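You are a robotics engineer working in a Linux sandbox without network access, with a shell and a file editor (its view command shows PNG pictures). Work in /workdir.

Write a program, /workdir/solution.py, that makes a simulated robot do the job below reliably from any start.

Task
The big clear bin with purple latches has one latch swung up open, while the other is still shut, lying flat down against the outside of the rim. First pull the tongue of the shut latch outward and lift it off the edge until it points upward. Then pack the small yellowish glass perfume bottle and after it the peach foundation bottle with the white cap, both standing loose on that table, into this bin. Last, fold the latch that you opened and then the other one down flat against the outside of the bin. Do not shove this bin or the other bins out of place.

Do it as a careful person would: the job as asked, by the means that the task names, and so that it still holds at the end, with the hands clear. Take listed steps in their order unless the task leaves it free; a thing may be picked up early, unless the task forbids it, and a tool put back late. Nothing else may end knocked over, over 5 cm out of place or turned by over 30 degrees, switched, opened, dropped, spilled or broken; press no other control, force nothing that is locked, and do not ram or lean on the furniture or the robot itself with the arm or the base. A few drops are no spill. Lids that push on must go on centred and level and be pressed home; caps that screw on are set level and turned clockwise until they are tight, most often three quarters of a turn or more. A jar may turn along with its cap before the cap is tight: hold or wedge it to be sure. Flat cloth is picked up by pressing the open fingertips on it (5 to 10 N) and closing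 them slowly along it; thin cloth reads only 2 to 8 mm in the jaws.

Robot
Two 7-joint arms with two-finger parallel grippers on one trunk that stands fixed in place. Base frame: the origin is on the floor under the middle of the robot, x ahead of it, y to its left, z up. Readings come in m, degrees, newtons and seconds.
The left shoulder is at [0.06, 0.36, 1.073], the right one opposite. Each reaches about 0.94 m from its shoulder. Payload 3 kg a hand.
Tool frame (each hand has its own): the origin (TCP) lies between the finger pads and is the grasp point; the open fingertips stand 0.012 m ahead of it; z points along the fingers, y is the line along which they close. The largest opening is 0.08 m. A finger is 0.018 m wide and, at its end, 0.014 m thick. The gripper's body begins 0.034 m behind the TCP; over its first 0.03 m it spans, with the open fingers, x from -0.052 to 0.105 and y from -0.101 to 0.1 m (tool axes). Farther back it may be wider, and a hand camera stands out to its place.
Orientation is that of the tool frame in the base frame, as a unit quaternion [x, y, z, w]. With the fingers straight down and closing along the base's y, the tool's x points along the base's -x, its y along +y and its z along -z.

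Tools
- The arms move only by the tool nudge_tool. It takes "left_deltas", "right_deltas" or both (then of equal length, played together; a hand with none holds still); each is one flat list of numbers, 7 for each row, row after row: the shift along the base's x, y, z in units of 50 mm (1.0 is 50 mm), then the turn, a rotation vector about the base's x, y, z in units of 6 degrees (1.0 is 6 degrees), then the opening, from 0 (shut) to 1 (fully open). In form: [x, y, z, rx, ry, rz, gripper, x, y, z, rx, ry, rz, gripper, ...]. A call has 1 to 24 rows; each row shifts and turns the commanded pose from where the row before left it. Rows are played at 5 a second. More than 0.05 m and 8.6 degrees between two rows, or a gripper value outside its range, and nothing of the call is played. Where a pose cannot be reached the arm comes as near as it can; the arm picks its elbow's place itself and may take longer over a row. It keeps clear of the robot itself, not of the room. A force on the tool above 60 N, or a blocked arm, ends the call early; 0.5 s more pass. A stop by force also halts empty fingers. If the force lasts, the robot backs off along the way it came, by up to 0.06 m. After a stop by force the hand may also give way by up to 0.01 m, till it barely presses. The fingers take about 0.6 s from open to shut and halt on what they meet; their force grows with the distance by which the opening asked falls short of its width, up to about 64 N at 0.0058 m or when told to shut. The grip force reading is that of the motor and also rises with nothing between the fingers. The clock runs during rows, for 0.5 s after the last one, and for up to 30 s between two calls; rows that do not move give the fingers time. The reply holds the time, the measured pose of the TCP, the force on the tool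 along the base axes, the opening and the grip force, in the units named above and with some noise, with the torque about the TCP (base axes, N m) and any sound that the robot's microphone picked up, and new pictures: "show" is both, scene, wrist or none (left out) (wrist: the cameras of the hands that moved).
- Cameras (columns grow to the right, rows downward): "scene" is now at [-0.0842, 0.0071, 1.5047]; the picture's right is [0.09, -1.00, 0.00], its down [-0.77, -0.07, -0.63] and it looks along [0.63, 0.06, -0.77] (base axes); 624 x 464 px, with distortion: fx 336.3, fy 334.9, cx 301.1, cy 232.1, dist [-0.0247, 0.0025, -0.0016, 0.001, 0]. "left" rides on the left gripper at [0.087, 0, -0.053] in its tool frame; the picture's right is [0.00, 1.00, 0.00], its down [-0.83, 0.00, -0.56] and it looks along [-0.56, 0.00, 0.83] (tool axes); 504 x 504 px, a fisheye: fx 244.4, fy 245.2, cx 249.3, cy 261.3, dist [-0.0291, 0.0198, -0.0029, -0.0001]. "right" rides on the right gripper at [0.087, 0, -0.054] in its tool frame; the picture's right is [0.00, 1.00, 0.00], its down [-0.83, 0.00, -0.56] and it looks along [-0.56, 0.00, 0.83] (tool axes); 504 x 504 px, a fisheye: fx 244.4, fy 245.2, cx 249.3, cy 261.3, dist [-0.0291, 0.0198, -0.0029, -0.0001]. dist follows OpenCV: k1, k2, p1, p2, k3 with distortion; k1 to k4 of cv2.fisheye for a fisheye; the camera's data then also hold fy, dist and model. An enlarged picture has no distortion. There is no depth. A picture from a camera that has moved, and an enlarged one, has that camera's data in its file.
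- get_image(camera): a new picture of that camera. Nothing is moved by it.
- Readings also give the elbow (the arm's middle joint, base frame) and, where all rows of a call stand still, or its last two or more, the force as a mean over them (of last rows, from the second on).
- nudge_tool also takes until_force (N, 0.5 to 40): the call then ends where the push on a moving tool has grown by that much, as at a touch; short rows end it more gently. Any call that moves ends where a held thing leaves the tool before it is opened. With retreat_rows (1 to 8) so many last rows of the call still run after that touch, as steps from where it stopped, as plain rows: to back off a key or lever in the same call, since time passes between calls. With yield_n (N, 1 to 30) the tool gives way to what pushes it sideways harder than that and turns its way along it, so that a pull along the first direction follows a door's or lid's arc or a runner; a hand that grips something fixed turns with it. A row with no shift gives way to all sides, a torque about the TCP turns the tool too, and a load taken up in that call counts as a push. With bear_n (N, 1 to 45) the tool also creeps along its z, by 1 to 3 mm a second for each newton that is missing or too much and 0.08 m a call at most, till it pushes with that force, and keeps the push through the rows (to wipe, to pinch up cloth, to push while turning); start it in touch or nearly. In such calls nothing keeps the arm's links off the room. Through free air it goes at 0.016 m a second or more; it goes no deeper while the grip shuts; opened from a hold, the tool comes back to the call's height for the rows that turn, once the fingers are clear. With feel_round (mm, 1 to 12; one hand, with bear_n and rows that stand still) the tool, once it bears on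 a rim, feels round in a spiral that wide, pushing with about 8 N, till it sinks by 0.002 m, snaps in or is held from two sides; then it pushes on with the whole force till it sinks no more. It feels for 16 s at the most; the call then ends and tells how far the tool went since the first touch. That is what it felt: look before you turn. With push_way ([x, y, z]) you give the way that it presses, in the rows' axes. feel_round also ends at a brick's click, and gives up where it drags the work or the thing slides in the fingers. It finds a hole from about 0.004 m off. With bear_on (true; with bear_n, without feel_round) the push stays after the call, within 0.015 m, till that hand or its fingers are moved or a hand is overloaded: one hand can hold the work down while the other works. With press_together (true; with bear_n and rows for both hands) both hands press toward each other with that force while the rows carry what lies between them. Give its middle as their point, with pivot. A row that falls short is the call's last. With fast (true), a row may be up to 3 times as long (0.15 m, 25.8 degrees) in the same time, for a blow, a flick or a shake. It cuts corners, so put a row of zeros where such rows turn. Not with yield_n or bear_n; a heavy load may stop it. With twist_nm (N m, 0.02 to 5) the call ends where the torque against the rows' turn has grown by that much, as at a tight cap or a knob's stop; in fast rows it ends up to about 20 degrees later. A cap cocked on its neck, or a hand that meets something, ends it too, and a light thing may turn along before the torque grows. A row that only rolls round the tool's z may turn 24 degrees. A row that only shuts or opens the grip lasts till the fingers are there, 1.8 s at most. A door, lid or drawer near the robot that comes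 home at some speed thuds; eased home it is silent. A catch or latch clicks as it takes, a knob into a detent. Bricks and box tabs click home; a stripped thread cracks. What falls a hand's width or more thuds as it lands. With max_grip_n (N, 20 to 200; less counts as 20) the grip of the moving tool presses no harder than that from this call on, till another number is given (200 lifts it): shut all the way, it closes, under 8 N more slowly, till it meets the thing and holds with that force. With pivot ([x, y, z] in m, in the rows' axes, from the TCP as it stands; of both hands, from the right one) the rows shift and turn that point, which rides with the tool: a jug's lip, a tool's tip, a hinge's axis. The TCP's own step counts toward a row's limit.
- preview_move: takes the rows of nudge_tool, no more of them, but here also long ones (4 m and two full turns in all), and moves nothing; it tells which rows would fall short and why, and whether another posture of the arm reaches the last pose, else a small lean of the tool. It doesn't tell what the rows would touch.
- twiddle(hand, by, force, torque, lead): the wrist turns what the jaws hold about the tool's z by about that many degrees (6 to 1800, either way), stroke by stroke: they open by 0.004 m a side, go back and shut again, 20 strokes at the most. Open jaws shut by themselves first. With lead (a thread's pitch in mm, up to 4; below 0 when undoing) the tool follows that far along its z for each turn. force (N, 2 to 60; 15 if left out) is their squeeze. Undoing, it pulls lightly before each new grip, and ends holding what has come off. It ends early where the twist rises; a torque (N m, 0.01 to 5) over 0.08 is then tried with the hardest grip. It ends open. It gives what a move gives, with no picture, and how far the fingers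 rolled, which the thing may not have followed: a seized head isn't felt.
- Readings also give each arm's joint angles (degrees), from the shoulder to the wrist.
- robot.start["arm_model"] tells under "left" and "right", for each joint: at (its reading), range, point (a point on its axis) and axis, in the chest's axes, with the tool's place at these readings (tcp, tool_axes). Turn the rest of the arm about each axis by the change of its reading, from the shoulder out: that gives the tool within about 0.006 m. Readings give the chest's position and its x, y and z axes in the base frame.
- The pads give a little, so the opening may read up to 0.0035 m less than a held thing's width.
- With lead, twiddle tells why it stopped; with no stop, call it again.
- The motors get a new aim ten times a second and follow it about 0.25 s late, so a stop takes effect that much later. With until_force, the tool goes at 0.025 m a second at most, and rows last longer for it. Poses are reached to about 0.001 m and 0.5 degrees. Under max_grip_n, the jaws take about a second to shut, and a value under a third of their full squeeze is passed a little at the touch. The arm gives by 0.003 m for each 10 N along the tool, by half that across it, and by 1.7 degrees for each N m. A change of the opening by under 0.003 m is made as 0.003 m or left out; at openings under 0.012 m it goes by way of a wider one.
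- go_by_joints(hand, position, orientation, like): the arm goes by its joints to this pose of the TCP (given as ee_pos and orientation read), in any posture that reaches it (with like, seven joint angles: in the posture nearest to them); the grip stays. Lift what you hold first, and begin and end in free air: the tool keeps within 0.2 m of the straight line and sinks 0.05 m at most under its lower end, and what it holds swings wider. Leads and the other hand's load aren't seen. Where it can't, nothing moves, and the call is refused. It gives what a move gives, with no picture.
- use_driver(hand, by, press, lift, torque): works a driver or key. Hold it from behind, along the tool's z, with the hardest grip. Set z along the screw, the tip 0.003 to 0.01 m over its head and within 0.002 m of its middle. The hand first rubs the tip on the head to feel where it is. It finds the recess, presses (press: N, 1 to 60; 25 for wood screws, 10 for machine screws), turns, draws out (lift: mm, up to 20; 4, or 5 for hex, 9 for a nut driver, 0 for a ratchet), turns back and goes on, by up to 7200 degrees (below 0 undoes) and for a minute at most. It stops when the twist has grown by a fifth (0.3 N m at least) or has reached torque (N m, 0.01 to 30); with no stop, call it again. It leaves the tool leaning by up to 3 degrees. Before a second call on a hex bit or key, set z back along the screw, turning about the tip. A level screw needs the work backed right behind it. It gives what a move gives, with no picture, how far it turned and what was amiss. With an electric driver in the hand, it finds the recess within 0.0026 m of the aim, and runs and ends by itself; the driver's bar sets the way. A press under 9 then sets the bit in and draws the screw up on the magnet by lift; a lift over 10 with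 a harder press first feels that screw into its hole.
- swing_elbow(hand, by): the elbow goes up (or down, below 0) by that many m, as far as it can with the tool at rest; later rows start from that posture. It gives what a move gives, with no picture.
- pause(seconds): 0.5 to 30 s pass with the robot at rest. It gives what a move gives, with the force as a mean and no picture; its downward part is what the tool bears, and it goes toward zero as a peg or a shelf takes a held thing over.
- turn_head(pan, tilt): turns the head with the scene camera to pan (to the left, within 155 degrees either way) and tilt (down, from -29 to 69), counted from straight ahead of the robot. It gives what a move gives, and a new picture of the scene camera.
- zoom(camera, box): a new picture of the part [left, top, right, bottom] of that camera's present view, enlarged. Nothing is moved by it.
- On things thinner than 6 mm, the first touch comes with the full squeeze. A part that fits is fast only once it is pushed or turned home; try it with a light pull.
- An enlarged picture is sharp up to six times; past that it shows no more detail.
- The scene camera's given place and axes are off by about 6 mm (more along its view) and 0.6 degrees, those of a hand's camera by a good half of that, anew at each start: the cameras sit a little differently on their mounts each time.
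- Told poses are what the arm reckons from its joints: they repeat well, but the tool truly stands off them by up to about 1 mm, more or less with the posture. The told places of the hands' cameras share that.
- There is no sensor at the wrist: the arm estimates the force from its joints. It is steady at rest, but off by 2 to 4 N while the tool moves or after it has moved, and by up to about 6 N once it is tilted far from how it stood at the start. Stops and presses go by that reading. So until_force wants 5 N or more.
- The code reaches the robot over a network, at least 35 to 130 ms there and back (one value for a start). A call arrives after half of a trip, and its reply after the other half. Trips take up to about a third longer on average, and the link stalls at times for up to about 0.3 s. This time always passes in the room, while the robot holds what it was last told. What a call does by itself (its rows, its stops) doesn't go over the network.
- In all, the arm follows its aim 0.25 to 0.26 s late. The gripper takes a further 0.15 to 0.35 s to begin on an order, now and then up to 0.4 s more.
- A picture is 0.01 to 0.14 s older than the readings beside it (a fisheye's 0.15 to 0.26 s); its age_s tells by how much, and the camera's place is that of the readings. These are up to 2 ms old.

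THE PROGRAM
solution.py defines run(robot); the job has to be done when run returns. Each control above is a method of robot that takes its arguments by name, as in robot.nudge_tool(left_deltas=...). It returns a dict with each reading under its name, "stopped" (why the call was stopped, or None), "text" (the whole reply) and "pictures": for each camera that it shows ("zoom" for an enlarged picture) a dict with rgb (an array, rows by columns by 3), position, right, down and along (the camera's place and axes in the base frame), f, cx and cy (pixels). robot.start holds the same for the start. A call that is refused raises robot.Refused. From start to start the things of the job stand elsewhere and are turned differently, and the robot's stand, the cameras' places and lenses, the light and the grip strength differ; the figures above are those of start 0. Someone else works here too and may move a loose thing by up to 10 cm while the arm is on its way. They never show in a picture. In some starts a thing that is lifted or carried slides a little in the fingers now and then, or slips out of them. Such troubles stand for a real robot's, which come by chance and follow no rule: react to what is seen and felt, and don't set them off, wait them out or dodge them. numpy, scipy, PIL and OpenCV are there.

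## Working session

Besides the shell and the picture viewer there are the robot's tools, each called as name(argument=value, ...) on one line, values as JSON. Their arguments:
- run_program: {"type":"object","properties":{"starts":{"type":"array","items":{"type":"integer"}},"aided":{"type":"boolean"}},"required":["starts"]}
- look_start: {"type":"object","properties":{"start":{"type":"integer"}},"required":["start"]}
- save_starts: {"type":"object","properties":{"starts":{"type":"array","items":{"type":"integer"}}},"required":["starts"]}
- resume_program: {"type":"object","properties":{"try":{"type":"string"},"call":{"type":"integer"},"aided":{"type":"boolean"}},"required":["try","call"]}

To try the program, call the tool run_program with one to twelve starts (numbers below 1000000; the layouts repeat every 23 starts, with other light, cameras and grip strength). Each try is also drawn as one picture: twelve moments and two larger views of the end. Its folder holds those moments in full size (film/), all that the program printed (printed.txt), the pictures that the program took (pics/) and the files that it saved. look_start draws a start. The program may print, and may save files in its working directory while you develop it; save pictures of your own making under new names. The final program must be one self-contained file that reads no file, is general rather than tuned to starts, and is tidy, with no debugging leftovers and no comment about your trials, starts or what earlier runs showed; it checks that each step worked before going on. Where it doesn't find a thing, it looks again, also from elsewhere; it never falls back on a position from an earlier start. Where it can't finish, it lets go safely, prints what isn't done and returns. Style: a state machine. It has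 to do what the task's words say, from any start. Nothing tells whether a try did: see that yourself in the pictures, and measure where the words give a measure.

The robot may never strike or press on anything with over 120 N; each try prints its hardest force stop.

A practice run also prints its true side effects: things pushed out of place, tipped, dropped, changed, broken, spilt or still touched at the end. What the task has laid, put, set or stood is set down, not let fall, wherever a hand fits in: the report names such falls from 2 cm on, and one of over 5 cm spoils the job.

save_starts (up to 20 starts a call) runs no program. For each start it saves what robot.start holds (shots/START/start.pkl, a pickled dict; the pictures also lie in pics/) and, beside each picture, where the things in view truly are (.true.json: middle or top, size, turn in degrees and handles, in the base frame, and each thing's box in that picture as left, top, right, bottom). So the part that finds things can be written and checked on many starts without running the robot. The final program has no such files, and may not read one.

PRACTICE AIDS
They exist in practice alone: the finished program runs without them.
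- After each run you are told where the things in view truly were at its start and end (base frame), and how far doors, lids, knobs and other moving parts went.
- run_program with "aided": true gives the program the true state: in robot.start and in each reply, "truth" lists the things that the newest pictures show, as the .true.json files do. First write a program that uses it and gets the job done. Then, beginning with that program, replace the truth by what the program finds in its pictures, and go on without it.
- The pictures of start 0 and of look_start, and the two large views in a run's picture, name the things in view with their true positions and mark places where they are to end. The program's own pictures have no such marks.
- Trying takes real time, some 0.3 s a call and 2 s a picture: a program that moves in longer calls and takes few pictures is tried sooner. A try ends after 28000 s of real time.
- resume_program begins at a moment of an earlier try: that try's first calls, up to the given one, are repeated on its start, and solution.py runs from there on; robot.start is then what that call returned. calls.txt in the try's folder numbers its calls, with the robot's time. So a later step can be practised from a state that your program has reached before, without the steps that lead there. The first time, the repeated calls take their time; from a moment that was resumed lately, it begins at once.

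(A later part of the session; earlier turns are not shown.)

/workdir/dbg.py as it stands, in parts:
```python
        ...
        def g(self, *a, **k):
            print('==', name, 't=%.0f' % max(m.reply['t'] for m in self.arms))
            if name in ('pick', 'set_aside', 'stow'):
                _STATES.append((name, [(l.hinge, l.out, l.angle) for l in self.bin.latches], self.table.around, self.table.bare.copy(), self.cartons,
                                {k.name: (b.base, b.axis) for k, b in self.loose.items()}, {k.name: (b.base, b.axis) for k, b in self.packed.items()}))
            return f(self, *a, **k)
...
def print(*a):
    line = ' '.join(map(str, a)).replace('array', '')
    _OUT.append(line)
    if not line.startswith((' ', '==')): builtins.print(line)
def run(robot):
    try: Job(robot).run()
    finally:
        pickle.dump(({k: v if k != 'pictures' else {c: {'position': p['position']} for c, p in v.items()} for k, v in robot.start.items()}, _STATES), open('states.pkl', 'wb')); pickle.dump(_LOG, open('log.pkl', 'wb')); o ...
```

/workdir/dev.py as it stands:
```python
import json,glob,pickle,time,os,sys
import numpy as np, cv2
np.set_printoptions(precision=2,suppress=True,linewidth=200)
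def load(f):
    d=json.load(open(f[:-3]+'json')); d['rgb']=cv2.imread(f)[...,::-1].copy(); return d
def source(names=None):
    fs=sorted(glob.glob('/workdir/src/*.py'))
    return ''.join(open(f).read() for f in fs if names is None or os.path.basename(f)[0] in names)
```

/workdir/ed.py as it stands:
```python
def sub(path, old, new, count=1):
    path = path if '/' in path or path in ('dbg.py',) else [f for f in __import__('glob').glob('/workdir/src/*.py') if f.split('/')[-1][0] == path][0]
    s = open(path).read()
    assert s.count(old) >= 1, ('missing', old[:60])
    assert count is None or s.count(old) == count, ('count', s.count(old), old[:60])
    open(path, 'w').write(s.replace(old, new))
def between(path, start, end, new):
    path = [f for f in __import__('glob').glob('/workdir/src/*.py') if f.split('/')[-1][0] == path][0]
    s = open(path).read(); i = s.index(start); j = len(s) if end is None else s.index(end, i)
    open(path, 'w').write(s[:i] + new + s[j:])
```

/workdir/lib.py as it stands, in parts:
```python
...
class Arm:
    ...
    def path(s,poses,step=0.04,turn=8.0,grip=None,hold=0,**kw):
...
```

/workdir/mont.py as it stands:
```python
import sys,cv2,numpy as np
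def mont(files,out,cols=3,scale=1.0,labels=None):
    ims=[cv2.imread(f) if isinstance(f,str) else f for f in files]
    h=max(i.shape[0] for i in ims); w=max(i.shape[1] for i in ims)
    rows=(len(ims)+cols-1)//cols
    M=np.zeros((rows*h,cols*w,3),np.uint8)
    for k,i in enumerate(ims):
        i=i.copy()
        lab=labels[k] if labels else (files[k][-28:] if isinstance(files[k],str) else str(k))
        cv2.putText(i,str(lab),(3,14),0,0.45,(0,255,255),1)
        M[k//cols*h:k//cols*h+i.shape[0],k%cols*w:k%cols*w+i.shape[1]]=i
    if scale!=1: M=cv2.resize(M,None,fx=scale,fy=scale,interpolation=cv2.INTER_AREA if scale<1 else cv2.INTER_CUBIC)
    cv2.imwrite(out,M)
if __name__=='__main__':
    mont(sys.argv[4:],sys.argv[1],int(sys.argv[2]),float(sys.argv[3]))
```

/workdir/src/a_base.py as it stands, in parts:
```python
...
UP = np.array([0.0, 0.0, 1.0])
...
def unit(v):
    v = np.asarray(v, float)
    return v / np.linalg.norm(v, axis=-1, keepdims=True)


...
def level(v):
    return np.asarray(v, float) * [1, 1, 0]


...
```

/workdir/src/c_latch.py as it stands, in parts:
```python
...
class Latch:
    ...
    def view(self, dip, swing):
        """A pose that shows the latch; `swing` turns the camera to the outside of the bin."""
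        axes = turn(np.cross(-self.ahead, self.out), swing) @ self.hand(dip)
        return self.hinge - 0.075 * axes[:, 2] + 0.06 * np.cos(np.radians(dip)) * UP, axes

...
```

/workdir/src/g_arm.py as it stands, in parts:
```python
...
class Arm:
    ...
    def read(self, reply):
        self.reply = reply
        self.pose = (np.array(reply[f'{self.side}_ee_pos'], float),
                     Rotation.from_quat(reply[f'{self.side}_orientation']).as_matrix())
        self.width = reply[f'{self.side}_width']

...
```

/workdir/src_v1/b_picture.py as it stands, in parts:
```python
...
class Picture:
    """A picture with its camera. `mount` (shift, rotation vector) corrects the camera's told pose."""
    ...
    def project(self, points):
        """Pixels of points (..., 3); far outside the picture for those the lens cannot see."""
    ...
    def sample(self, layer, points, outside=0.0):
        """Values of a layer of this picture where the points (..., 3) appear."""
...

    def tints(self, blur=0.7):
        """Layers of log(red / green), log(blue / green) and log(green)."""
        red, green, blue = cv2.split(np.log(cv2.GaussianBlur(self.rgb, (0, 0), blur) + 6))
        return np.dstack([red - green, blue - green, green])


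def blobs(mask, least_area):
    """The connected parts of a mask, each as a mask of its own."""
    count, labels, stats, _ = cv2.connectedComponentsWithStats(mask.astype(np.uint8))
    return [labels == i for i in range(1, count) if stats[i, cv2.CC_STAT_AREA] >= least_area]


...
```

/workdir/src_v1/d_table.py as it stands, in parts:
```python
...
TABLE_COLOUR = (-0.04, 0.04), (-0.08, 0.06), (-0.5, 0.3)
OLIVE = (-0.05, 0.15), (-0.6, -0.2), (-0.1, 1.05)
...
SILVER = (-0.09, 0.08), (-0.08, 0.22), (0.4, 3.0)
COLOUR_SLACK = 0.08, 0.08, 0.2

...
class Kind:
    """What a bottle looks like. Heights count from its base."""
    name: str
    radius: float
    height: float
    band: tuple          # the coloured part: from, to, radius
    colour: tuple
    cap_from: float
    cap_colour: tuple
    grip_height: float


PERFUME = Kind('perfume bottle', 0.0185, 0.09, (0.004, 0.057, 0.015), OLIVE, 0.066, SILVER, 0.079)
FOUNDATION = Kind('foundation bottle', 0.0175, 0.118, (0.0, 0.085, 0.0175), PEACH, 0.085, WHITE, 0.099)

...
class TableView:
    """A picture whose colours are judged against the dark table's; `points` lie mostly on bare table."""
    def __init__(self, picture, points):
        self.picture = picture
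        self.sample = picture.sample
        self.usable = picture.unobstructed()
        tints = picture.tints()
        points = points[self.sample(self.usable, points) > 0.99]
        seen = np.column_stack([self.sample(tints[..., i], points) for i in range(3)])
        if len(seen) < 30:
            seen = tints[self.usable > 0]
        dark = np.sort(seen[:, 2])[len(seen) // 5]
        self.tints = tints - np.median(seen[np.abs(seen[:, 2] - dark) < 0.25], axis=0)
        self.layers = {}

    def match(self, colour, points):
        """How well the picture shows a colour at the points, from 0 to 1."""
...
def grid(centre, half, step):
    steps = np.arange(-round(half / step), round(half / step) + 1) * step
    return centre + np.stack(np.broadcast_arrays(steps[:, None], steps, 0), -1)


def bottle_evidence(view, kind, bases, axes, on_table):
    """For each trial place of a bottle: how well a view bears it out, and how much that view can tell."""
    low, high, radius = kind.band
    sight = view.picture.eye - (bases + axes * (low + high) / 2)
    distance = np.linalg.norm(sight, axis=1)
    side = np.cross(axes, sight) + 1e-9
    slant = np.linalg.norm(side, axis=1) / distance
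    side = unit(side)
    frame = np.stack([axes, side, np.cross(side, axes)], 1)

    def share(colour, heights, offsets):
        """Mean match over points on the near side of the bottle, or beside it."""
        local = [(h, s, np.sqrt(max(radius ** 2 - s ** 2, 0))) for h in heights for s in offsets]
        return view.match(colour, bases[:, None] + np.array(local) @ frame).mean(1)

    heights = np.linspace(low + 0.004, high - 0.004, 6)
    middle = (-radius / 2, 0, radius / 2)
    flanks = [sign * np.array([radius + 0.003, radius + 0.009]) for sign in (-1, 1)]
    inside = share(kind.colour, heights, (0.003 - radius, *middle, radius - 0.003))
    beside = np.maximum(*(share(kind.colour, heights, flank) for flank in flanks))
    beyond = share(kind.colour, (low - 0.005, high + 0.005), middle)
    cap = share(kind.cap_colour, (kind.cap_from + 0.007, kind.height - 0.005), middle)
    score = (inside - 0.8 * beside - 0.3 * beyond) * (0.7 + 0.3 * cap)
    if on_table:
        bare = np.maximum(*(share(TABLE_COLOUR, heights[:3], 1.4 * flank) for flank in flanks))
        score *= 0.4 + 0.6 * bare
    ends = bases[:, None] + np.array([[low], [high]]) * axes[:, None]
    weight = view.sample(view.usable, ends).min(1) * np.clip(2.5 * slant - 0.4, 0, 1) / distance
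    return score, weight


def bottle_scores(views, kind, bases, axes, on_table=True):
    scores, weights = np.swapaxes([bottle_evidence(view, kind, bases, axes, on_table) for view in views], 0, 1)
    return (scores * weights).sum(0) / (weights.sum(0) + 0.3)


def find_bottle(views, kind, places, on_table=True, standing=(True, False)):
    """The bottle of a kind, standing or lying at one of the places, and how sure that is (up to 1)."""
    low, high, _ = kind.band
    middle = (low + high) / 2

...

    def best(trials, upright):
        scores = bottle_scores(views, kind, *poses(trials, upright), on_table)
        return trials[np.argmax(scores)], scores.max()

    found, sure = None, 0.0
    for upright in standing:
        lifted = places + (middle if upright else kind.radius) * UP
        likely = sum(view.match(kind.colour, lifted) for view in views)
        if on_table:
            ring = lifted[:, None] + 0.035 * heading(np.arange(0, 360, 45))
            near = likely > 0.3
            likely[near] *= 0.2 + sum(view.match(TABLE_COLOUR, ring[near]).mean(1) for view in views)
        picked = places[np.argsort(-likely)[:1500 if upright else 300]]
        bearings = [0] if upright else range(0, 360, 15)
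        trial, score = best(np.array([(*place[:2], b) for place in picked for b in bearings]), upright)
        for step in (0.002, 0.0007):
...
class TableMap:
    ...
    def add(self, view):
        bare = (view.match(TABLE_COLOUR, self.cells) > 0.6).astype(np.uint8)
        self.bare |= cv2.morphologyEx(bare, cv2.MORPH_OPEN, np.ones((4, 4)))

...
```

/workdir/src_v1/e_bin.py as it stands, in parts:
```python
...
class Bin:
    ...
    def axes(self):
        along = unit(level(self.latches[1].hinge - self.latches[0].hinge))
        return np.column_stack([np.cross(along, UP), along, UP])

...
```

View /workdir/v/a.png

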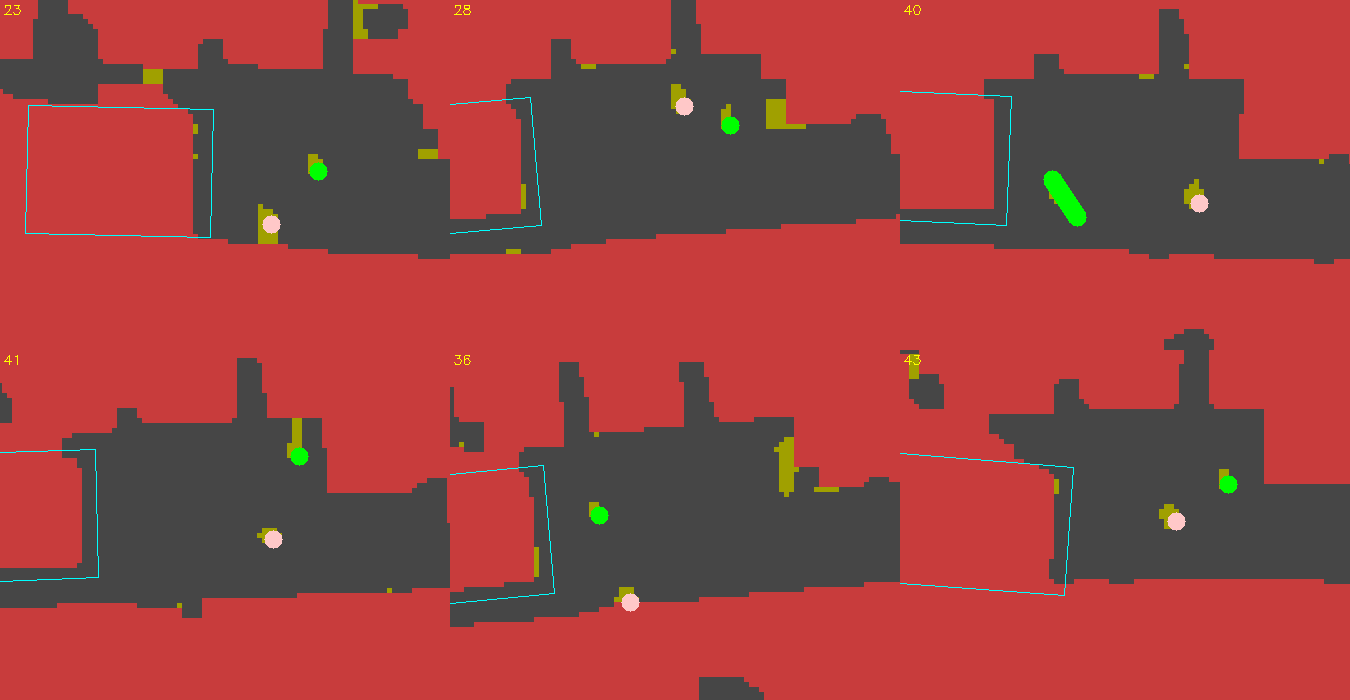

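```bash
cd /workdir && cat > ev.py <<'E'
from dev import *
import multiprocessing as mp
from mont import mont
exec(source('abcde'))
if os.path.exists('trial.py') and os.environ.get('TRIAL'): exec(open('trial.py').read())
def pic(d):
    data,mount,png=d; return Picture({**data,'rgb':cv2.imdecode(png,1)},mount)
def case(e):
    kind=PERFUME if 'perf' in e[1] else FOUNDATION
    T=[t for d in e[2] for t in d[0].get('truth',[]) if kind.name in t['name']]
    views=[TableView(pic(d),e[7].astype(float)) for d in e[2]]
    lo,hi=e[3]; half=(hi[0]-lo[0])/2
    return kind,(T[-1] if T else None),views,lo,hi
def one(run):
    out=[];seen=set()
    for i,e in enumerate(pickle.load(open(run+'/log.pkl','rb'))):
        if e[0]!='find': continue
        kind,t,views,lo,hi=case(e)
        if t is None: continue
        c=np.array(t['centre']); dist=np.mean([np.linalg.norm(v.picture.eye-c) for v in views])
        tag='bin' if not e[4] else 'far' if hi[0]-lo[0]>1 else 'close' if len(views)>1 else 'hover' if dist>0.15 else 'grasp'
        key=(kind.name,tag,tuple(c.round(2)))
        if key in seen: continue
        seen.add(key)
        mid=level(c)+lo[2]*UP+[0.003,0.002,0]
        places=grid(mid,0.03,0.003) if len(views)==1 else grid(mid,0.6 if tag=='far' else 0.15,0.005)
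        places=places.reshape(-1,3)
        up=t['tilt']<20
        R={u:find_bottle(views,kind,places,e[4],[u]) for u in ([True,False] if len(views)>1 else [up])}
        far=places[np.linalg.norm(level(places-c),axis=1)>0.11]
        ghost=find_bottle(views,kind,far,e[4])[1] if len(views)>1 else 0
        b,s=R[up]
        out.append((kind.name[:4],tag,up,run[5:],i,s,R[not up][1] if len(views)>1 else 0,ghost,np.linalg.norm(level(b.middle-c))*1000 if b else 999,(b.base,b.axis) if b else None))
    return out
if __name__=='__main__':
    runs=sorted(r for p in sys.argv[1:] for r in glob.glob(f'runs/{p}*'))
    with mp.Pool(2) as P: A=sum(P.map(one,runs),[])
    pickle.dump(A,open('v/ev.pkl','wb'))
    for k in sorted({a[:3] for a in A}):
        G=[a for a in A if a[:3]==k]; s,o,g,e=np.array([a[5:9] for a in G]).T
        w=lambda v:'%s:%d'%(G[np.argmin(v)][3][-2:],G[np.argmin(v)][4])
        print(*k,len(G),'| score min %.2f (%s) med %.2f | margin min %.2f (%s) med %.2f | ghost %.2f (%s) | err med %.1f max %.1f (%s)'%(s.min(),w(s),np.median(s),(s-o).min(),w(s-o),np.median(s-o),g.max(),w(-g),np.median(e),e.max(),w(-e)))
E
time python ev.py 024 025; python - <<'E'
import pickle,glob,numpy as np
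for r in sorted(glob.glob('/workdir/runs/02[45]*')):
    st=pickle.load(open(r+'/states.pkl','rb'))[0]; L=pickle.load(open(r+'/log.pkl','rb'))
    for n in ('perfume','foundation'):
        a=[t['centre'] for t in st['truth'] if n in t['name']]
        b=[t['centre'] for e in L if n in e[1] and len(e[2])==1 for t in e[2][0][0]['truth'] if n in t['name']]
        if a and b and np.linalg.norm(np.subtract(a[0],b[0]))>0.004: print(r,n,a[0],b[0])
E
```

```text
foun bin True 10 | score min 0.43 (23:10) med 0.64 | margin min 0.18 (23:10) med 0.34 | ghost 0.16 (24:16) | err med 1.9 max 3.3 (23:10)
foun close False 12 | score min 0.27 (40:8) med 0.56 | margin min 0.14 (40:8) med 0.33 | ghost 0.09 (42:11) | err med 3.5 max 18.2 (40:8)
foun close True 29 | score min 0.54 (41:4) med 0.82 | margin min 0.24 (41:4) med 0.52 | ghost 0.20 (42:5) | err med 0.9 max 3.9 (39:5)
foun far False 12 | score min 0.23 (40:6) med 0.41 | margin min 0.07 (40:6) med 0.24 | ghost 0.23 (40:6) | err med 5.4 max 431.8 (40:6)
foun far True 24 | score min 0.43 (23:1) med 0.72 | margin min 0.15 (23:1) med 0.40 | ghost 0.23 (31:1) | err med 2.1 max 5.0 (23:1)
foun grasp False 1 | score min 0.79 (33:12) med 0.79 | margin min 0.79 (33:12) med 0.79 | ghost 0.00 (33:12) | err med 0.2 max 0.2 (33:12)
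foun grasp True 29 | score min 0.66 (23:9) med 0.92 | margin min 0.66 (23:9) med 0.92 | ghost 0.00 (23:9) | err med 1.3 max 3.2 (42:7)
foun hover True 29 | score min 0.63 (27:11) med 0.87 | margin min 0.63 (27:11) med 0.87 | ghost 0.00 (23:8) | err med 1.6 max 3.1 (39:6)
perf bin True 11 | score min 0.37 (33:5) med 0.64 | margin min -0.02 (26:5) med 0.17 | ghost 0.07 (30:5) | err med 1.7 max 3.0 (23:5)
perf close False 9 | score min 0.48 (38:10) med 0.69 | margin min 0.08 (38:10) med 0.40 | ghost 0.05 (39:10) | err med 3.5 max 12.0 (38:10)
perf close True 29 | score min 0.39 (36:2) med 0.60 | margin min 0.01 (41:2) med 0.13 | ghost 0.14 (29:5) | err med 1.7 max 3.8 (28:2)
perf far False 9 | score min 0.21 (43:8) med 0.47 | margin min 0.09 (43:8) med 0.25 | ghost 0.25 (36:8) | err med 6.7 max 20.1 (42:8)
perf far True 24 | score min 0.44 (26:0) med 0.55 | margin min -0.06 (40:0) med 0.07 | ghost 0.33 (23:0) | err med 3.3 max 8.3 (40:0)
perf grasp True 26 | score min 0.58 (24:7) med 0.66 | margin min 0.58 (24:7) med 0.66 | ghost 0.00 (23:3) | err med 6.0 max 12.3 (30:4)
perf hover True 26 | score min 0.58 (24:6) med 0.68 | margin min 0.58 (24:6) med 0.68 | ghost 0.00 (24:3) | err med 4.5 max 7.7 (24:6)
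real	1m5.667s
user	2m4.917s
sys	0m1.181s
```

```bash
cd /workdir && cat > crop.py <<'E'
from ev import *
from d_log import draw
A=pickle.load(open('v/ev.pkl','rb')); ims=[];labs=[]
for spec in sys.argv[1:]:
    s,i=spec.split(':'); a=[a for a in A if a[3].endswith('start'+s) and a[4]==int(i)][0]
    e=pickle.load(open(f'runs/{a[3]}/log.pkl','rb'))[int(i)]; kind,t,views,lo,hi=case(e)
    for v in views:
        p=v.picture; c=p.project(np.array(t['centre'])); h=0.085*245/np.linalg.norm(p.eye-t['centre']); k=125/h
        M=np.array([[k,0,125-k*c[0]],[0,k,125-k*c[1]]]); im=cv2.warpAffine(p.rgb[...,::-1].astype(np.uint8),M,(250,250),flags=cv2.INTER_CUBIC)
        if a[9] is not None:
            base,axis=a[9]
            for hh,col in ((0,(0,255,0)),(kind.height,(0,0,255))): cv2.circle(im,tuple(np.clip(p.project(base+hh*axis)*k+M[:,2],-999,999).astype(int)),2,col,-1)
        ims.append(im); labs.append(f'{spec} {a[5]:.2f}/{a[6]:.2f}')
mont(ims,'v/a.png',6,1.0,labs)
E
python crop.py 40:8 38:10 36:10 45:10 41:2 40:0 26:5 36:2
```

```text
(no output)
```

View /workdir/v/a.png

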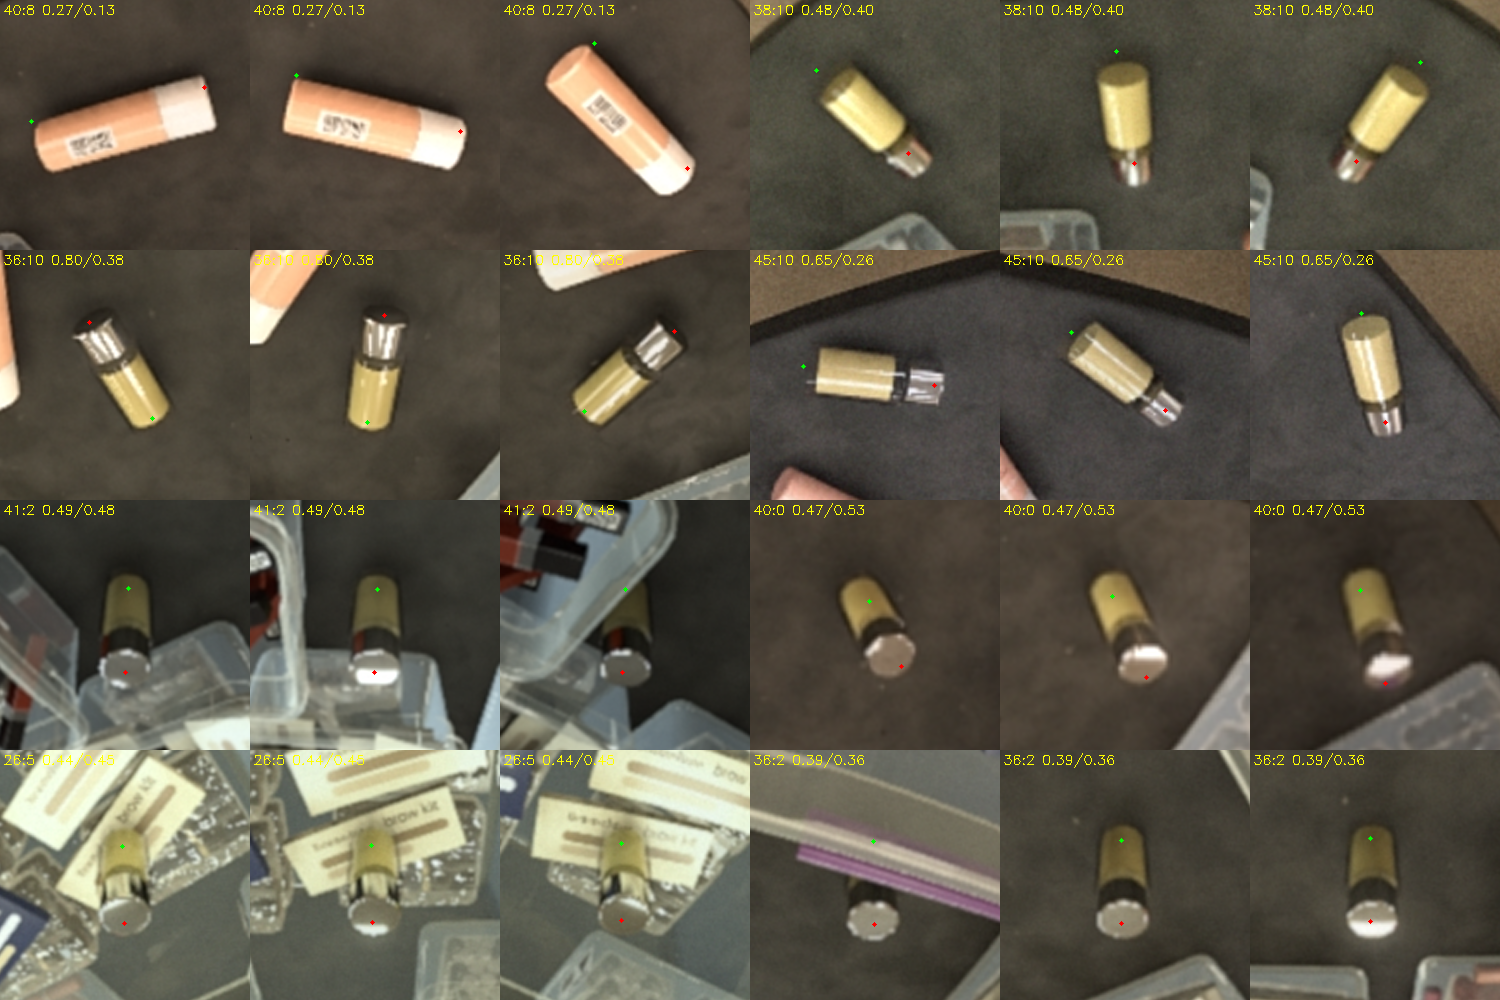

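```bash
cd /workdir && cat > t_c2.py <<'E'
from ev import *
A=pickle.load(open('v/ev.pkl','rb')); logs={}
for kn in ('perf','foun'):
  for up in (False,True):
    rows=[];caps=[]
    for a in A:
        if a[:3]!=(kn,'close',up): continue
        e=pickle.load(open(f'runs/{a[3]}/log.pkl','rb'))[a[4]]; kind,t,views,lo,hi=case(e)
        axis=a[9][1]; base=np.array(t['centre'])-axis*kind.height/2; low,high,r=kind.band; S=[];C=[]
        for v in views:
            side=unit(np.cross(axis,v.picture.eye-base)); tow=np.cross(side,axis)
            P=np.array([base+h*axis+s*side+np.sqrt(r*r-s*s)*tow for h in np.linspace(low+.008,high-.008,10) for s in np.linspace(-.6,.6,7)*r])
            S.append(np.column_stack([v.sample(v.tints[...,i],P) for i in range(3)]))
            P=np.array([base+kind.height*axis+s*side+u*tow for s in np.linspace(-.008,.008,4) for u in np.linspace(-.008,.008,4)] if up else [base+h*axis+s*side+np.sqrt(r*r-s*s)*tow for h in np.linspace(kind.cap_from+.006,kind.height-.005,4) for s in np.linspace(-.5,.5,4)*r])
            C.append(np.column_stack([v.sample(v.tints[...,i],P) for i in range(3)]))
        rows.append(np.percentile(np.vstack(S),[20,50,80],axis=0).T); caps.append(np.percentile(np.vstack(C),[20,50,80],axis=0).T)
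    for n,R in (('band',np.array(rows)),('cap',np.array(caps))):
        print(kn,up,n,*['| p20min %.2f med %.2f..%.2f p80max %.2f'%(np.percentile(R[:,c,0],8),R[:,c,1].min(),R[:,c,1].max(),np.percentile(R[:,c,2],92)) for c in range(3)])
E
python t_c2.py
```

```text
perf False band | p20min 0.01 med 0.01..0.07 p80max 0.08 | p20min -0.33 med -0.31..-0.14 p80max -0.12 | p20min 0.82 med 0.92..1.09 p80max 1.15
perf False cap | p20min -0.04 med -0.02..0.06 p80max 0.08 | p20min -0.04 med 0.00..0.08 p80max 0.10 | p20min 0.55 med 0.69..0.97 p80max 1.09
perf True band | p20min 0.02 med 0.04..0.13 p80max 0.13 | p20min -0.42 med -0.44..-0.26 p80max -0.14 | p20min 0.23 med 0.28..0.72 p80max 0.70
perf True cap | p20min -0.05 med -0.04..0.03 p80max 0.07 | p20min -0.04 med -0.02..0.10 p80max 0.13 | p20min 0.44 med 0.52..0.92 p80max 1.15
foun False band | p20min 0.01 med 0.07..0.18 p80max 0.25 | p20min -0.14 med -0.10..-0.02 p80max 0.04 | p20min 0.88 med 1.03..1.17 p80max 1.22
foun False cap | p20min -0.07 med -0.12..0.01 p80max 0.01 | p20min 0.03 med 0.04..0.13 p80max 0.15 | p20min 1.11 med 1.19..1.38 p80max 1.43
foun True band | p20min 0.10 med 0.15..0.34 p80max 0.31 | p20min -0.19 med -0.21..-0.04 p80max -0.02 | p20min 0.35 med 0.39..0.86 p80max 0.90
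foun True cap | p20min -0.11 med -0.12..0.01 p80max -0.00 | p20min 0.03 med 0.03..0.18 p80max 0.17 | p20min 1.09 med 1.05..1.44 p80max 1.38
```

```bash
cd /workdir && for top in 264 280; do cat > trial.py <<E
def _tints(self, blur=0.7):
    v = (cv2.GaussianBlur(self.rgb, (0, 0), blur) + 6) / $top
    red, green, blue = cv2.split(np.log(-np.log1p(-v ** 2.2)) / 2.2)
    return np.dstack([red - green, blue - green, green])
Picture.tints = _tints
E
echo $top; TRIAL=1 python t_c2.py; done
```

```text
264
perf False band | p20min 0.00 med 0.01..0.18 p80max 0.19 | p20min -0.44 med -0.44..-0.22 p80max -0.20 | p20min 0.90 med 1.04..1.33 p80max 1.45
perf False cap | p20min -0.04 med -0.03..0.07 p80max 0.10 | p20min -0.06 med -0.00..0.06 p80max 0.08 | p20min 0.59 med 0.75..1.10 p80max 1.30
perf True band | p20min 0.03 med 0.05..0.14 p80max 0.14 | p20min -0.44 med -0.46..-0.26 p80max -0.16 | p20min 0.24 med 0.30..0.77 p80max 0.74
perf True cap | p20min -0.05 med -0.05..0.05 p80max 0.08 | p20min -0.06 med -0.05..0.08 p80max 0.08 | p20min 0.46 med 0.55..1.01 p80max 1.43
foun False band | p20min 0.04 med 0.16..0.46 p80max 0.53 | p20min -0.21 med -0.27..-0.06 p80max -0.01 | p20min 0.98 med 1.20..1.39 p80max 1.48
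foun False cap | p20min -0.13 med -0.16..0.09 p80max 0.11 | p20min -0.08 med -0.03..0.12 p80max 0.15 | p20min 1.34 med 1.52..1.87 p80max 1.91
foun True band | p20min 0.13 med 0.23..0.38 p80max 0.38 | p20min -0.22 med -0.23..-0.05 p80max -0.03 | p20min 0.37 med 0.42..0.91 p80max 0.99
foun True cap | p20min -0.17 med -0.25..0.12 p80max 0.12 | p20min -0.10 med -0.08..0.21 p80max 0.20 | p20min 1.47 med 1.45..2.02 p80max 1.94
280
perf False band | p20min 0.01 med 0.01..0.14 p80max 0.15 | p20min -0.41 med -0.41..-0.20 p80max -0.19 | p20min 0.88 med 1.02..1.28 p80max 1.36
perf False cap | p20min -0.04 med -0.03..0.07 p80max 0.10 | p20min -0.05 med -0.00..0.06 p80max 0.09 | p20min 0.58 med 0.75..1.08 p80max 1.26
perf True band | p20min 0.03 med 0.05..0.14 p80max 0.14 | p20min -0.44 med -0.46..-0.26 p80max -0.16 | p20min 0.24 med 0.30..0.76 p80max 0.74
perf True cap | p20min -0.05 med -0.05..0.05 p80max 0.07 | p20min -0.05 med -0.04..0.08 p80max 0.09 | p20min 0.46 med 0.55..0.99 p80max 1.36
foun False band | p20min 0.04 med 0.14..0.35 p80max 0.41 | p20min -0.19 med -0.22..-0.05 p80max -0.00 | p20min 0.97 med 1.17..1.34 p80max 1.43
foun False cap | p20min -0.13 med -0.12..0.03 p80max 0.06 | p20min -0.03 med -0.01..0.11 p80max 0.14 | p20min 1.29 med 1.46..1.68 p80max 1.71
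foun True band | p20min 0.13 med 0.22..0.37 p80max 0.37 | p20min -0.21 med -0.22..-0.05 p80max -0.03 | p20min 0.37 med 0.42..0.91 p80max 0.98
foun True cap | p20min -0.13 med -0.15..0.01 p80max 0.02 | p20min -0.01 med -0.02..0.17 p80max 0.18 | p20min 1.39 med 1.41..1.79 p80max 1.72
```

```bash
cd /workdir && rm trial.py && python - <<'E'
from ed import *
between('b','    def tints(self','def blobs','''    def tints(self, restore_highlights=False):
        """Layers of log(red / green), log(blue / green) and log(green)."""
        levels = cv2.GaussianBlur(self.rgb, (0, 0), 0.7) + 6
        if restore_highlights:
            levels = (-np.log1p(-(levels / 280) ** 2.2)) ** (1 / 2.2)
        red, green, blue = cv2.split(np.log(levels))
        return np.dstack([red - green, blue - green, green])


''')
sub('d','tints = picture.tints()','tints = picture.tints(restore_highlights=True)')
between('d','OLIVE =','COLOUR_SLACK','''OLIVE = (-0.03, 0.17), (-0.6, -0.2), (0.0, 1.45)
PEACH = (0.15, 0.44), (-0.25, -0.01), (0.25, 1.5)
WHITE = (-0.14, 0.08), (-0.07, 0.22), (0.9, 3.0)
SILVER = (-0.09, 0.1), (-0.08, 0.2), (0.45, 3.0)
''')
between('d','def bottle_evidence','def bottle_scores','''def bottle_evidence(view, kind, bases, axes, on_table):
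    """For each trial place of a bottle: how well a view bears it out, and how much that view can tell."""
    low, high, radius = kind.band
    sight = view.picture.eye - (bases + axes * (low + high) / 2)
    side = np.cross(axes, unit(sight)) + 1e-9
    slant = np.linalg.norm(side, axis=1)
    frame = np.stack([axes, unit(side), np.cross(unit(side), axes)], 1)
    stretch = 1 / np.maximum(slant, 0.25)[:, None]
    slope = (unit(sight) * axes).sum(1)[:, None] * stretch

    def share(colour, part, fractions, offsets):
        """Mean match over points along a part of the bottle's outline, at offsets from its middle line."""
        offsets = np.array(offsets)
        depth = np.sqrt(np.maximum(radius ** 2 - offsets ** 2, 0))
        end_face = 2 * depth * slope
        first = low + np.minimum(end_face, 0)
        last = np.clip(high + end_face, high, kind.cap_from)
        margin = 0.0022 * stretch
        start, stop = {'band': (first + margin, last - margin),
                       'past': (first - margin, last + margin),
                       'cap': (kind.cap_from + margin, kind.height - margin),
                       'top': (kind.height, kind.height + np.maximum(end_face, 0))}[part]
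        heights = start + np.multiply.outer(fractions, stop - start)
        local = np.stack(np.broadcast_arrays(heights, offsets, depth), -1)
        return view.match(colour, bases[:, None] + local @ frame).mean((0, 2))

    along = np.linspace(0, 1, 6)
    middle = (-radius / 2, 0, radius / 2)
    flanks = [sign * np.array([radius + 0.0025, radius + 0.008]) for sign in (-1, 1)]
    inside = share(kind.colour, 'band', along, (0.0025 - radius, *middle, radius - 0.0025))
    beside = np.maximum(*(share(kind.colour, 'band', along, flank) for flank in flanks))
    past = share(kind.colour, 'past', (0, 1), middle)
    cap = share(kind.cap_colour, 'top' if axes[0, 2] > 0.5 else 'cap', (0.15, 0.5, 0.85), middle)
    score = (inside - 0.8 * beside - 0.35 * past) * (0.55 + 0.45 * cap)
    if on_table:
        bare = np.maximum(*(share(TABLE_COLOUR, 'band', along[:3], 1.4 * flank) for flank in flanks))
        score *= 0.4 + 0.6 * bare
    ends = bases[:, None] + np.array([[low], [high]]) * axes[:, None]
    weight = view.sample(view.usable, ends).min(1) * np.clip(2.5 * slant - 0.4, 0, 1) / np.linalg.norm(sight, axis=1)
    return score, weight


''')
E
time python ev.py 024 025
```

```text
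foun bin True 10 | score min 0.26 (23:10) med 0.43 | margin min 0.12 (26:17) med 0.20 | ghost 0.11 (24:16) | err med 1.7 max 2.1 (25:15)
foun close False 12 | score min 0.49 (37:11) med 0.68 | margin min 0.36 (37:11) med 0.47 | ghost 0.10 (42:11) | err med 1.3 max 4.1 (45:11)
foun close True 29 | score min 0.41 (26:10) med 0.66 | margin min 0.27 (26:10) med 0.47 | ghost 0.17 (42:5) | err med 1.0 max 3.9 (39:5)
foun far False 12 | score min 0.31 (40:6) med 0.54 | margin min 0.15 (36:9) med 0.40 | ghost 0.19 (42:9) | err med 2.4 max 9.0 (43:9)
foun far True 24 | score min 0.40 (41:1) med 0.56 | margin min 0.19 (23:1) med 0.35 | ghost 0.17 (40:1) | err med 2.2 max 4.6 (26:13)
foun grasp False 1 | score min 0.89 (33:12) med 0.89 | margin min 0.89 (33:12) med 0.89 | ghost 0.00 (33:12) | err med 1.5 max 1.5 (33:12)
foun grasp True 29 | score min 0.38 (27:12) med 0.49 | margin min 0.38 (27:12) med 0.49 | ghost 0.00 (23:9) | err med 1.0 max 2.7 (26:12)
foun hover True 29 | score min 0.51 (27:11) med 0.63 | margin min 0.51 (27:11) med 0.63 | ghost 0.00 (23:8) | err med 1.6 max 3.3 (26:11)
perf bin True 11 | score min 0.12 (33:5) med 0.26 | margin min -0.04 (33:5) med 0.04 | ghost 0.11 (24:8) | err med 2.6 max 46.7 (26:5)
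perf close False 9 | score min 0.52 (38:10) med 0.71 | margin min 0.27 (38:10) med 0.47 | ghost 0.12 (39:10) | err med 1.9 max 4.5 (44:10)
perf close True 29 | score min 0.48 (32:5) med 0.79 | margin min 0.26 (32:5) med 0.50 | ghost 0.12 (39:2) | err med 1.0 max 2.3 (36:2)
perf far False 9 | score min 0.40 (43:8) med 0.56 | margin min 0.23 (43:8) med 0.33 | ghost 0.28 (39:8) | err med 2.9 max 5.1 (43:8)
perf far True 24 | score min 0.49 (40:0) med 0.64 | margin min 0.16 (25:5) med 0.33 | ghost 0.32 (23:0) | err med 2.2 max 5.7 (24:0)
perf grasp True 26 | score min 0.51 (38:4) med 0.63 | margin min 0.51 (38:4) med 0.63 | ghost 0.00 (23:3) | err med 1.4 max 3.6 (34:7)
perf hover True 26 | score min 0.65 (38:3) med 0.82 | margin min 0.65 (38:3) med 0.82 | ghost 0.00 (24:3) | err med 1.2 max 2.4 (26:3)
real	1m15.191s
user	2m23.585s
sys	0m1.782s
```

```bash
cd /workdir && cat > t_c3.py <<'E'
from ev import *
import inspect
s=open('src/d_table.py').read(); s=s[s.index('def bottle_evidence'):s.index('def bottle_scores')].replace('    return score, weight','    return np.concatenate([score,inside,beside,past,cap,weight])')
exec(s)
A=pickle.load(open('v/ev.pkl','rb'))
for spec in sys.argv[1:]:
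    s,i=spec.split(':'); a=[a for a in A if a[3].endswith('start'+s) and a[4]==int(i)][0]
    e=pickle.load(open(f'runs/{a[3]}/log.pkl','rb'))[int(i)]; kind,t,views,lo,hi=case(e)
    axis=a[9][1]; base=np.array(t['centre'])-axis*kind.height/2
    print(spec,a[:3],'dz %.0f'%(1000*(lo[2]-base[2])))
    for v in views:
        col=lambda P:np.array([v.sample(v.tints[...,i],P) for i in range(3)])
        tow=unit(level(v.picture.eye-base))
        print('  ',bottle_evidence(v,kind,base[None],axis[None],e[4]),'band',col(base+0.03*axis+0.015*tow),'top',col(base+kind.height*axis),'side',col(base+0.005*axis+0.024*np.cross(UP,tow)))
E
python t_c3.py 33:5 26:5 24:8 23:10 26:10 41:1
```

```text
33:5 ('perf', 'bin', True) dz 2
   [0.14 0.91 0.61 0.6  0.22 3.09] band [ 0.19 -0.41  0.28] top [ 0.07 -0.06  0.21] side [ 0.08 -0.15  0.86]
   [0.01 0.99 0.91 0.68 0.15 3.03] band [ 0.16 -0.38  0.28] top [ 0.08 -0.06  0.27] side [ 0.09 -0.17  0.63]
   [0.18 0.98 0.63 0.58 0.22 3.06] band [ 0.11 -0.36  0.32] top [ 0.08 -0.04  0.19] side [ 0.15 -0.24  0.32]
26:5 ('perf', 'bin', True) dz 3
   [0.02 0.99 0.84 0.83 0.19 3.17] band [ 0.12 -0.48  0.59] top [ 0.05 -0.06  0.2 ] side [ 0.05 -0.18  1.04]
   [-0.05  1.    0.92  0.91  0.79  3.16] band [ 0.09 -0.51  0.83] top [ 0.02 -0.1   0.63] side [ 0.02 -0.2   1.3 ]
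   [0.12 0.98 0.62 0.83 0.2  3.14] band [ 0.1  -0.47  0.31] top [ 0.08 -0.15  0.01] side [ 0.1  -0.17  0.64]
24:8 ('perf', 'bin', True) dz 5
   [0.08 0.99 0.72 0.78 0.15 3.17] band [ 0.17 -0.47  0.47] top [ 0.06 -0.04  0.19] side [-0.04 -0.17  1.03]
   [0.   0.99 0.9  0.76 0.97 3.18] band [ 0.13 -0.46  0.7 ] top [ 0.05 -0.04  0.64] side [ 0.   -0.17  1.13]
   [0.07 0.92 0.66 0.77 0.13 3.18] band [ 0.18 -0.47  0.22] top [ 0.12 -0.11 -0.03] side [ 0.15 -0.23  0.34]
23:10 ('foun', 'bin', True) dz 6
   [0.24 0.67 0.25 0.56 0.76 3.28] band [ 0.39 -0.18  0.21] top [0.01 0.08 1.19] side [ 0.05 -0.12  0.97]
   [0.17 0.68 0.36 0.57 0.71 3.25] band [ 0.38 -0.18  0.09] top [-0.04  0.    1.24] side [ 0.07 -0.1   0.71]
   [0.19 0.88 0.53 0.64 0.67 3.25] band [ 0.06 -0.07  0.24] top [-0.03 -0.04  1.27] side [ 0.14 -0.23  0.36]
26:10 ('foun', 'close', True) dz -0
   [0.21 0.61 0.16 0.2  0.67 3.25] band [ 0.07 -0.11  1.06] top [-0.09  0.01  1.58] side [ 0.   -0.06  0.83]
   [0.45 0.8  0.29 0.12 0.67 3.24] band [ 0.05 -0.08  0.94] top [-0.1   0.02  1.63] side [ 0.01 -0.03 -0.03]
   [0.52 0.86 0.29 0.07 0.67 3.23] band [ 0.31 -0.28  0.74] top [-0.1   0.12  1.59] side [ 0.   -0.01 -0.02]
41:1 ('foun', 'far', True) dz -1
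   [0.38 0.82 0.4  0.14 0.68 1.99] band [ 0.26 -0.14  0.56] top [-0.    0.12  1.68] side [ 0.02 -0.   -0.04]
   [0.36 0.76 0.32 0.23 0.67 1.98] band [-0.02  0.02  0.66] top [-0.09  0.01  1.83] side [ 0.02 -0.02 -0.01]
   [0.27 0.71 0.28 0.49 0.67 1.8 ] band [ 0.13 -0.06  1.31] top [0.   0.01 1.69] side [ 0.02 -0.05 -0.07]
```

```bash
cd /workdir && python - <<'E'
from ed import *
between('d','OLIVE =','WHITE =','''OLIVE = (-0.03, 0.18), (-0.6, -0.25), (0.0, 0.85)
LIT_OLIVE = (-0.03, 0.18), (-0.6, -0.22), (0.5, 1.45)
PEACH = (0.17, 0.42), (-0.25, -0.01), (0.2, 1.15)
LIT_PEACH = (0.14, 0.44), (-0.25, -0.01), (0.6, 1.55)
''')
sub('d','''    colour: tuple
    cap_from''','''    colours: tuple       # of that part: lying, when it faces the light, and standing
    cap_from''')
sub('d',"OLIVE, 0.066","(LIT_OLIVE, OLIVE), 0.066")
sub('d',"PEACH, 0.085,","(LIT_PEACH, PEACH), 0.085,")
sub('d','''    low, high, radius = kind.band
    sight = view.picture.eye - (bases + axes * (low + high) / 2)
''','''    low, high, radius = kind.band
    upright = bool(axes[0, 2] > 0.5)
    sight = view.picture.eye - (bases + axes * (low + high) / 2)
    distance = np.linalg.norm(sight, axis=1)
    blur = 0.001 + 0.006 * np.median(distance)
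''')
sub('d',"margin = 0.0022 * stretch","margin = blur * stretch")
between('d','    flanks = [sign','    if on_table:\n        bare','''    flanks = [sign * (radius + blur + np.array([0, 0.006])) for sign in (-1, 1)]
    colour = kind.colours[upright]
    inside = share(colour, 'band', along, (0.0025 - radius, *middle, radius - 0.0025))
    beside = np.maximum(*(share(colour, 'band', along, flank) for flank in flanks))
    past = share(colour, 'past', (0, 1), middle)
    cap = share(kind.cap_colour, 'top' if upright else 'cap', (0.15, 0.4, 0.65), middle)
    score = (inside - 0.8 * beside - 0.35 * past) * (0.55 + 0.45 * cap)
''')
sub('d'," / np.linalg.norm(sight, axis=1)\n    return score"," / distance\n    return score")
sub('d',"view.match(kind.colour, lifted)","view.match(kind.colours[upright], lifted)")
E
time python ev.py 024 025
```

```text
foun bin True 10 | score min 0.36 (26:17) med 0.52 | margin min 0.18 (26:17) med 0.32 | ghost 0.13 (24:16) | err med 1.4 max 3.6 (25:15)
foun close False 12 | score min 0.53 (37:11) med 0.77 | margin min 0.46 (37:11) med 0.63 | ghost 0.03 (42:11) | err med 2.0 max 5.1 (39:11)
foun close True 29 | score min 0.39 (41:4) med 0.69 | margin min 0.19 (41:4) med 0.53 | ghost 0.15 (42:5) | err med 1.0 max 4.8 (39:5)
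foun far False 12 | score min 0.49 (37:9) med 0.79 | margin min 0.37 (37:9) med 0.62 | ghost 0.18 (42:9) | err med 2.7 max 5.3 (45:9)
foun far True 24 | score min 0.44 (41:1) med 0.83 | margin min 0.20 (23:1) med 0.60 | ghost 0.17 (32:1) | err med 2.0 max 5.1 (23:1)
foun grasp False 1 | score min 0.86 (33:12) med 0.86 | margin min 0.86 (33:12) med 0.86 | ghost 0.00 (33:12) | err med 1.2 max 1.2 (33:12)
foun grasp True 29 | score min 0.25 (41:6) med 0.41 | margin min 0.25 (41:6) med 0.41 | ghost 0.00 (23:9) | err med 1.7 max 34.9 (41:6)
foun hover True 29 | score min 0.43 (41:5) med 0.68 | margin min 0.43 (41:5) med 0.68 | ghost 0.00 (23:8) | err med 2.1 max 6.7 (44:6)
perf bin True 11 | score min 0.41 (33:5) med 0.52 | margin min 0.24 (33:5) med 0.33 | ghost 0.11 (26:5) | err med 2.1 max 4.7 (23:5)
perf close False 9 | score min 0.57 (43:10) med 0.75 | margin min 0.45 (38:10) med 0.64 | ghost 0.14 (39:10) | err med 3.7 max 5.8 (43:10)
perf close True 29 | score min 0.45 (32:5) med 0.81 | margin min 0.31 (32:5) med 0.60 | ghost 0.09 (29:5) | err med 1.0 max 2.4 (28:2)
perf far False 9 | score min 0.46 (43:8) med 0.75 | margin min 0.43 (43:8) med 0.63 | ghost 0.30 (36:8) | err med 3.1 max 6.0 (43:8)
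perf far True 24 | score min 0.57 (28:0) med 0.77 | margin min 0.21 (25:5) med 0.57 | ghost 0.39 (23:0) | err med 2.4 max 5.2 (24:0)
perf grasp True 26 | score min 0.48 (32:4) med 0.61 | margin min 0.48 (32:4) med 0.61 | ghost 0.00 (23:3) | err med 1.7 max 3.9 (29:7)
perf hover True 26 | score min 0.50 (28:3) med 0.75 | margin min 0.50 (28:3) med 0.75 | ghost 0.00 (24:3) | err med 1.2 max 2.2 (44:3)
real	1m11.574s
user	2m16.445s
sys	0m2.137s
```

```bash
cd /workdir && python crop.py 41:4 41:5 41:6 44:6 39:5 32:5 && python t_c3.py 41:4 41:6 44:6 39:5; python - <<'E'
from ev import *
for run,i in (('024_start23',0),('025_start36',8)):
    e=pickle.load(open(f'runs/{run}/log.pkl','rb'))[i]; kind,t,views,lo,hi=case(e); c=np.array(t['centre'])
    places=grid(level(c)+lo[2]*UP,0.6,0.005).reshape(-1,3); far=places[np.linalg.norm(level(places-c),axis=1)>0.11]
    print(find_bottle(views,kind,far)[0].base)
E
```

```text
41:4 ('foun', 'close', True) dz -1
   [0.46 0.75 0.25 0.02 0.67 3.23] band [ 0.27 -0.15  0.6 ] top [0.   0.12 1.8 ] side [-0.01  0.   -0.01]
   [0.37 0.56 0.12 0.09 0.67 3.24] band [-0.04  0.05  0.76] top [-0.    0.13  1.8 ] side [ 0.02  0.01 -0.02]
   [0.1  0.34 0.14 0.32 0.67 3.25] band [ 0.17 -0.09  1.31] top [-0.    0.01  1.72] side [ 0.01 -0.01 -0.1 ]
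41:6 ('foun', 'grasp', True) dz -1
   [0.23 0.55 0.08 0.18 0.   7.01] band [-0.05  0.04  1.01] top [0.01 0.02 0.55] side [ 0.02  0.02 -0.04]
44:6 ('foun', 'hover', True) dz -1
   [0.54 0.87 0.22 0.16 0.65 4.42] band [ 0.02 -0.01  0.66] top [-0.07  0.03  1.6 ] side [-0.   -0.01 -0.05]
39:5 ('foun', 'close', True) dz -1
   [0.21 0.72 0.4  0.43 0.67 3.18] band [ 0.23 -0.19  0.82] top [-0.06  0.08  1.7 ] side [ 0.13 -0.11  0.35]
   [0.43 0.77 0.12 0.49 0.67 3.19] band [-0.01 -0.03  0.71] top [-0.06  0.12  1.56] side [ 0.01  0.   -0.08]
   [0.52 0.77 0.01 0.43 0.67 3.18] band [ 0.25 -0.21  0.68] top [-0.07  0.11  1.62] side [ 0.    0.02 -0.03]
[1.19 0.19 0.75]
[1.09 0.38 0.77]
```

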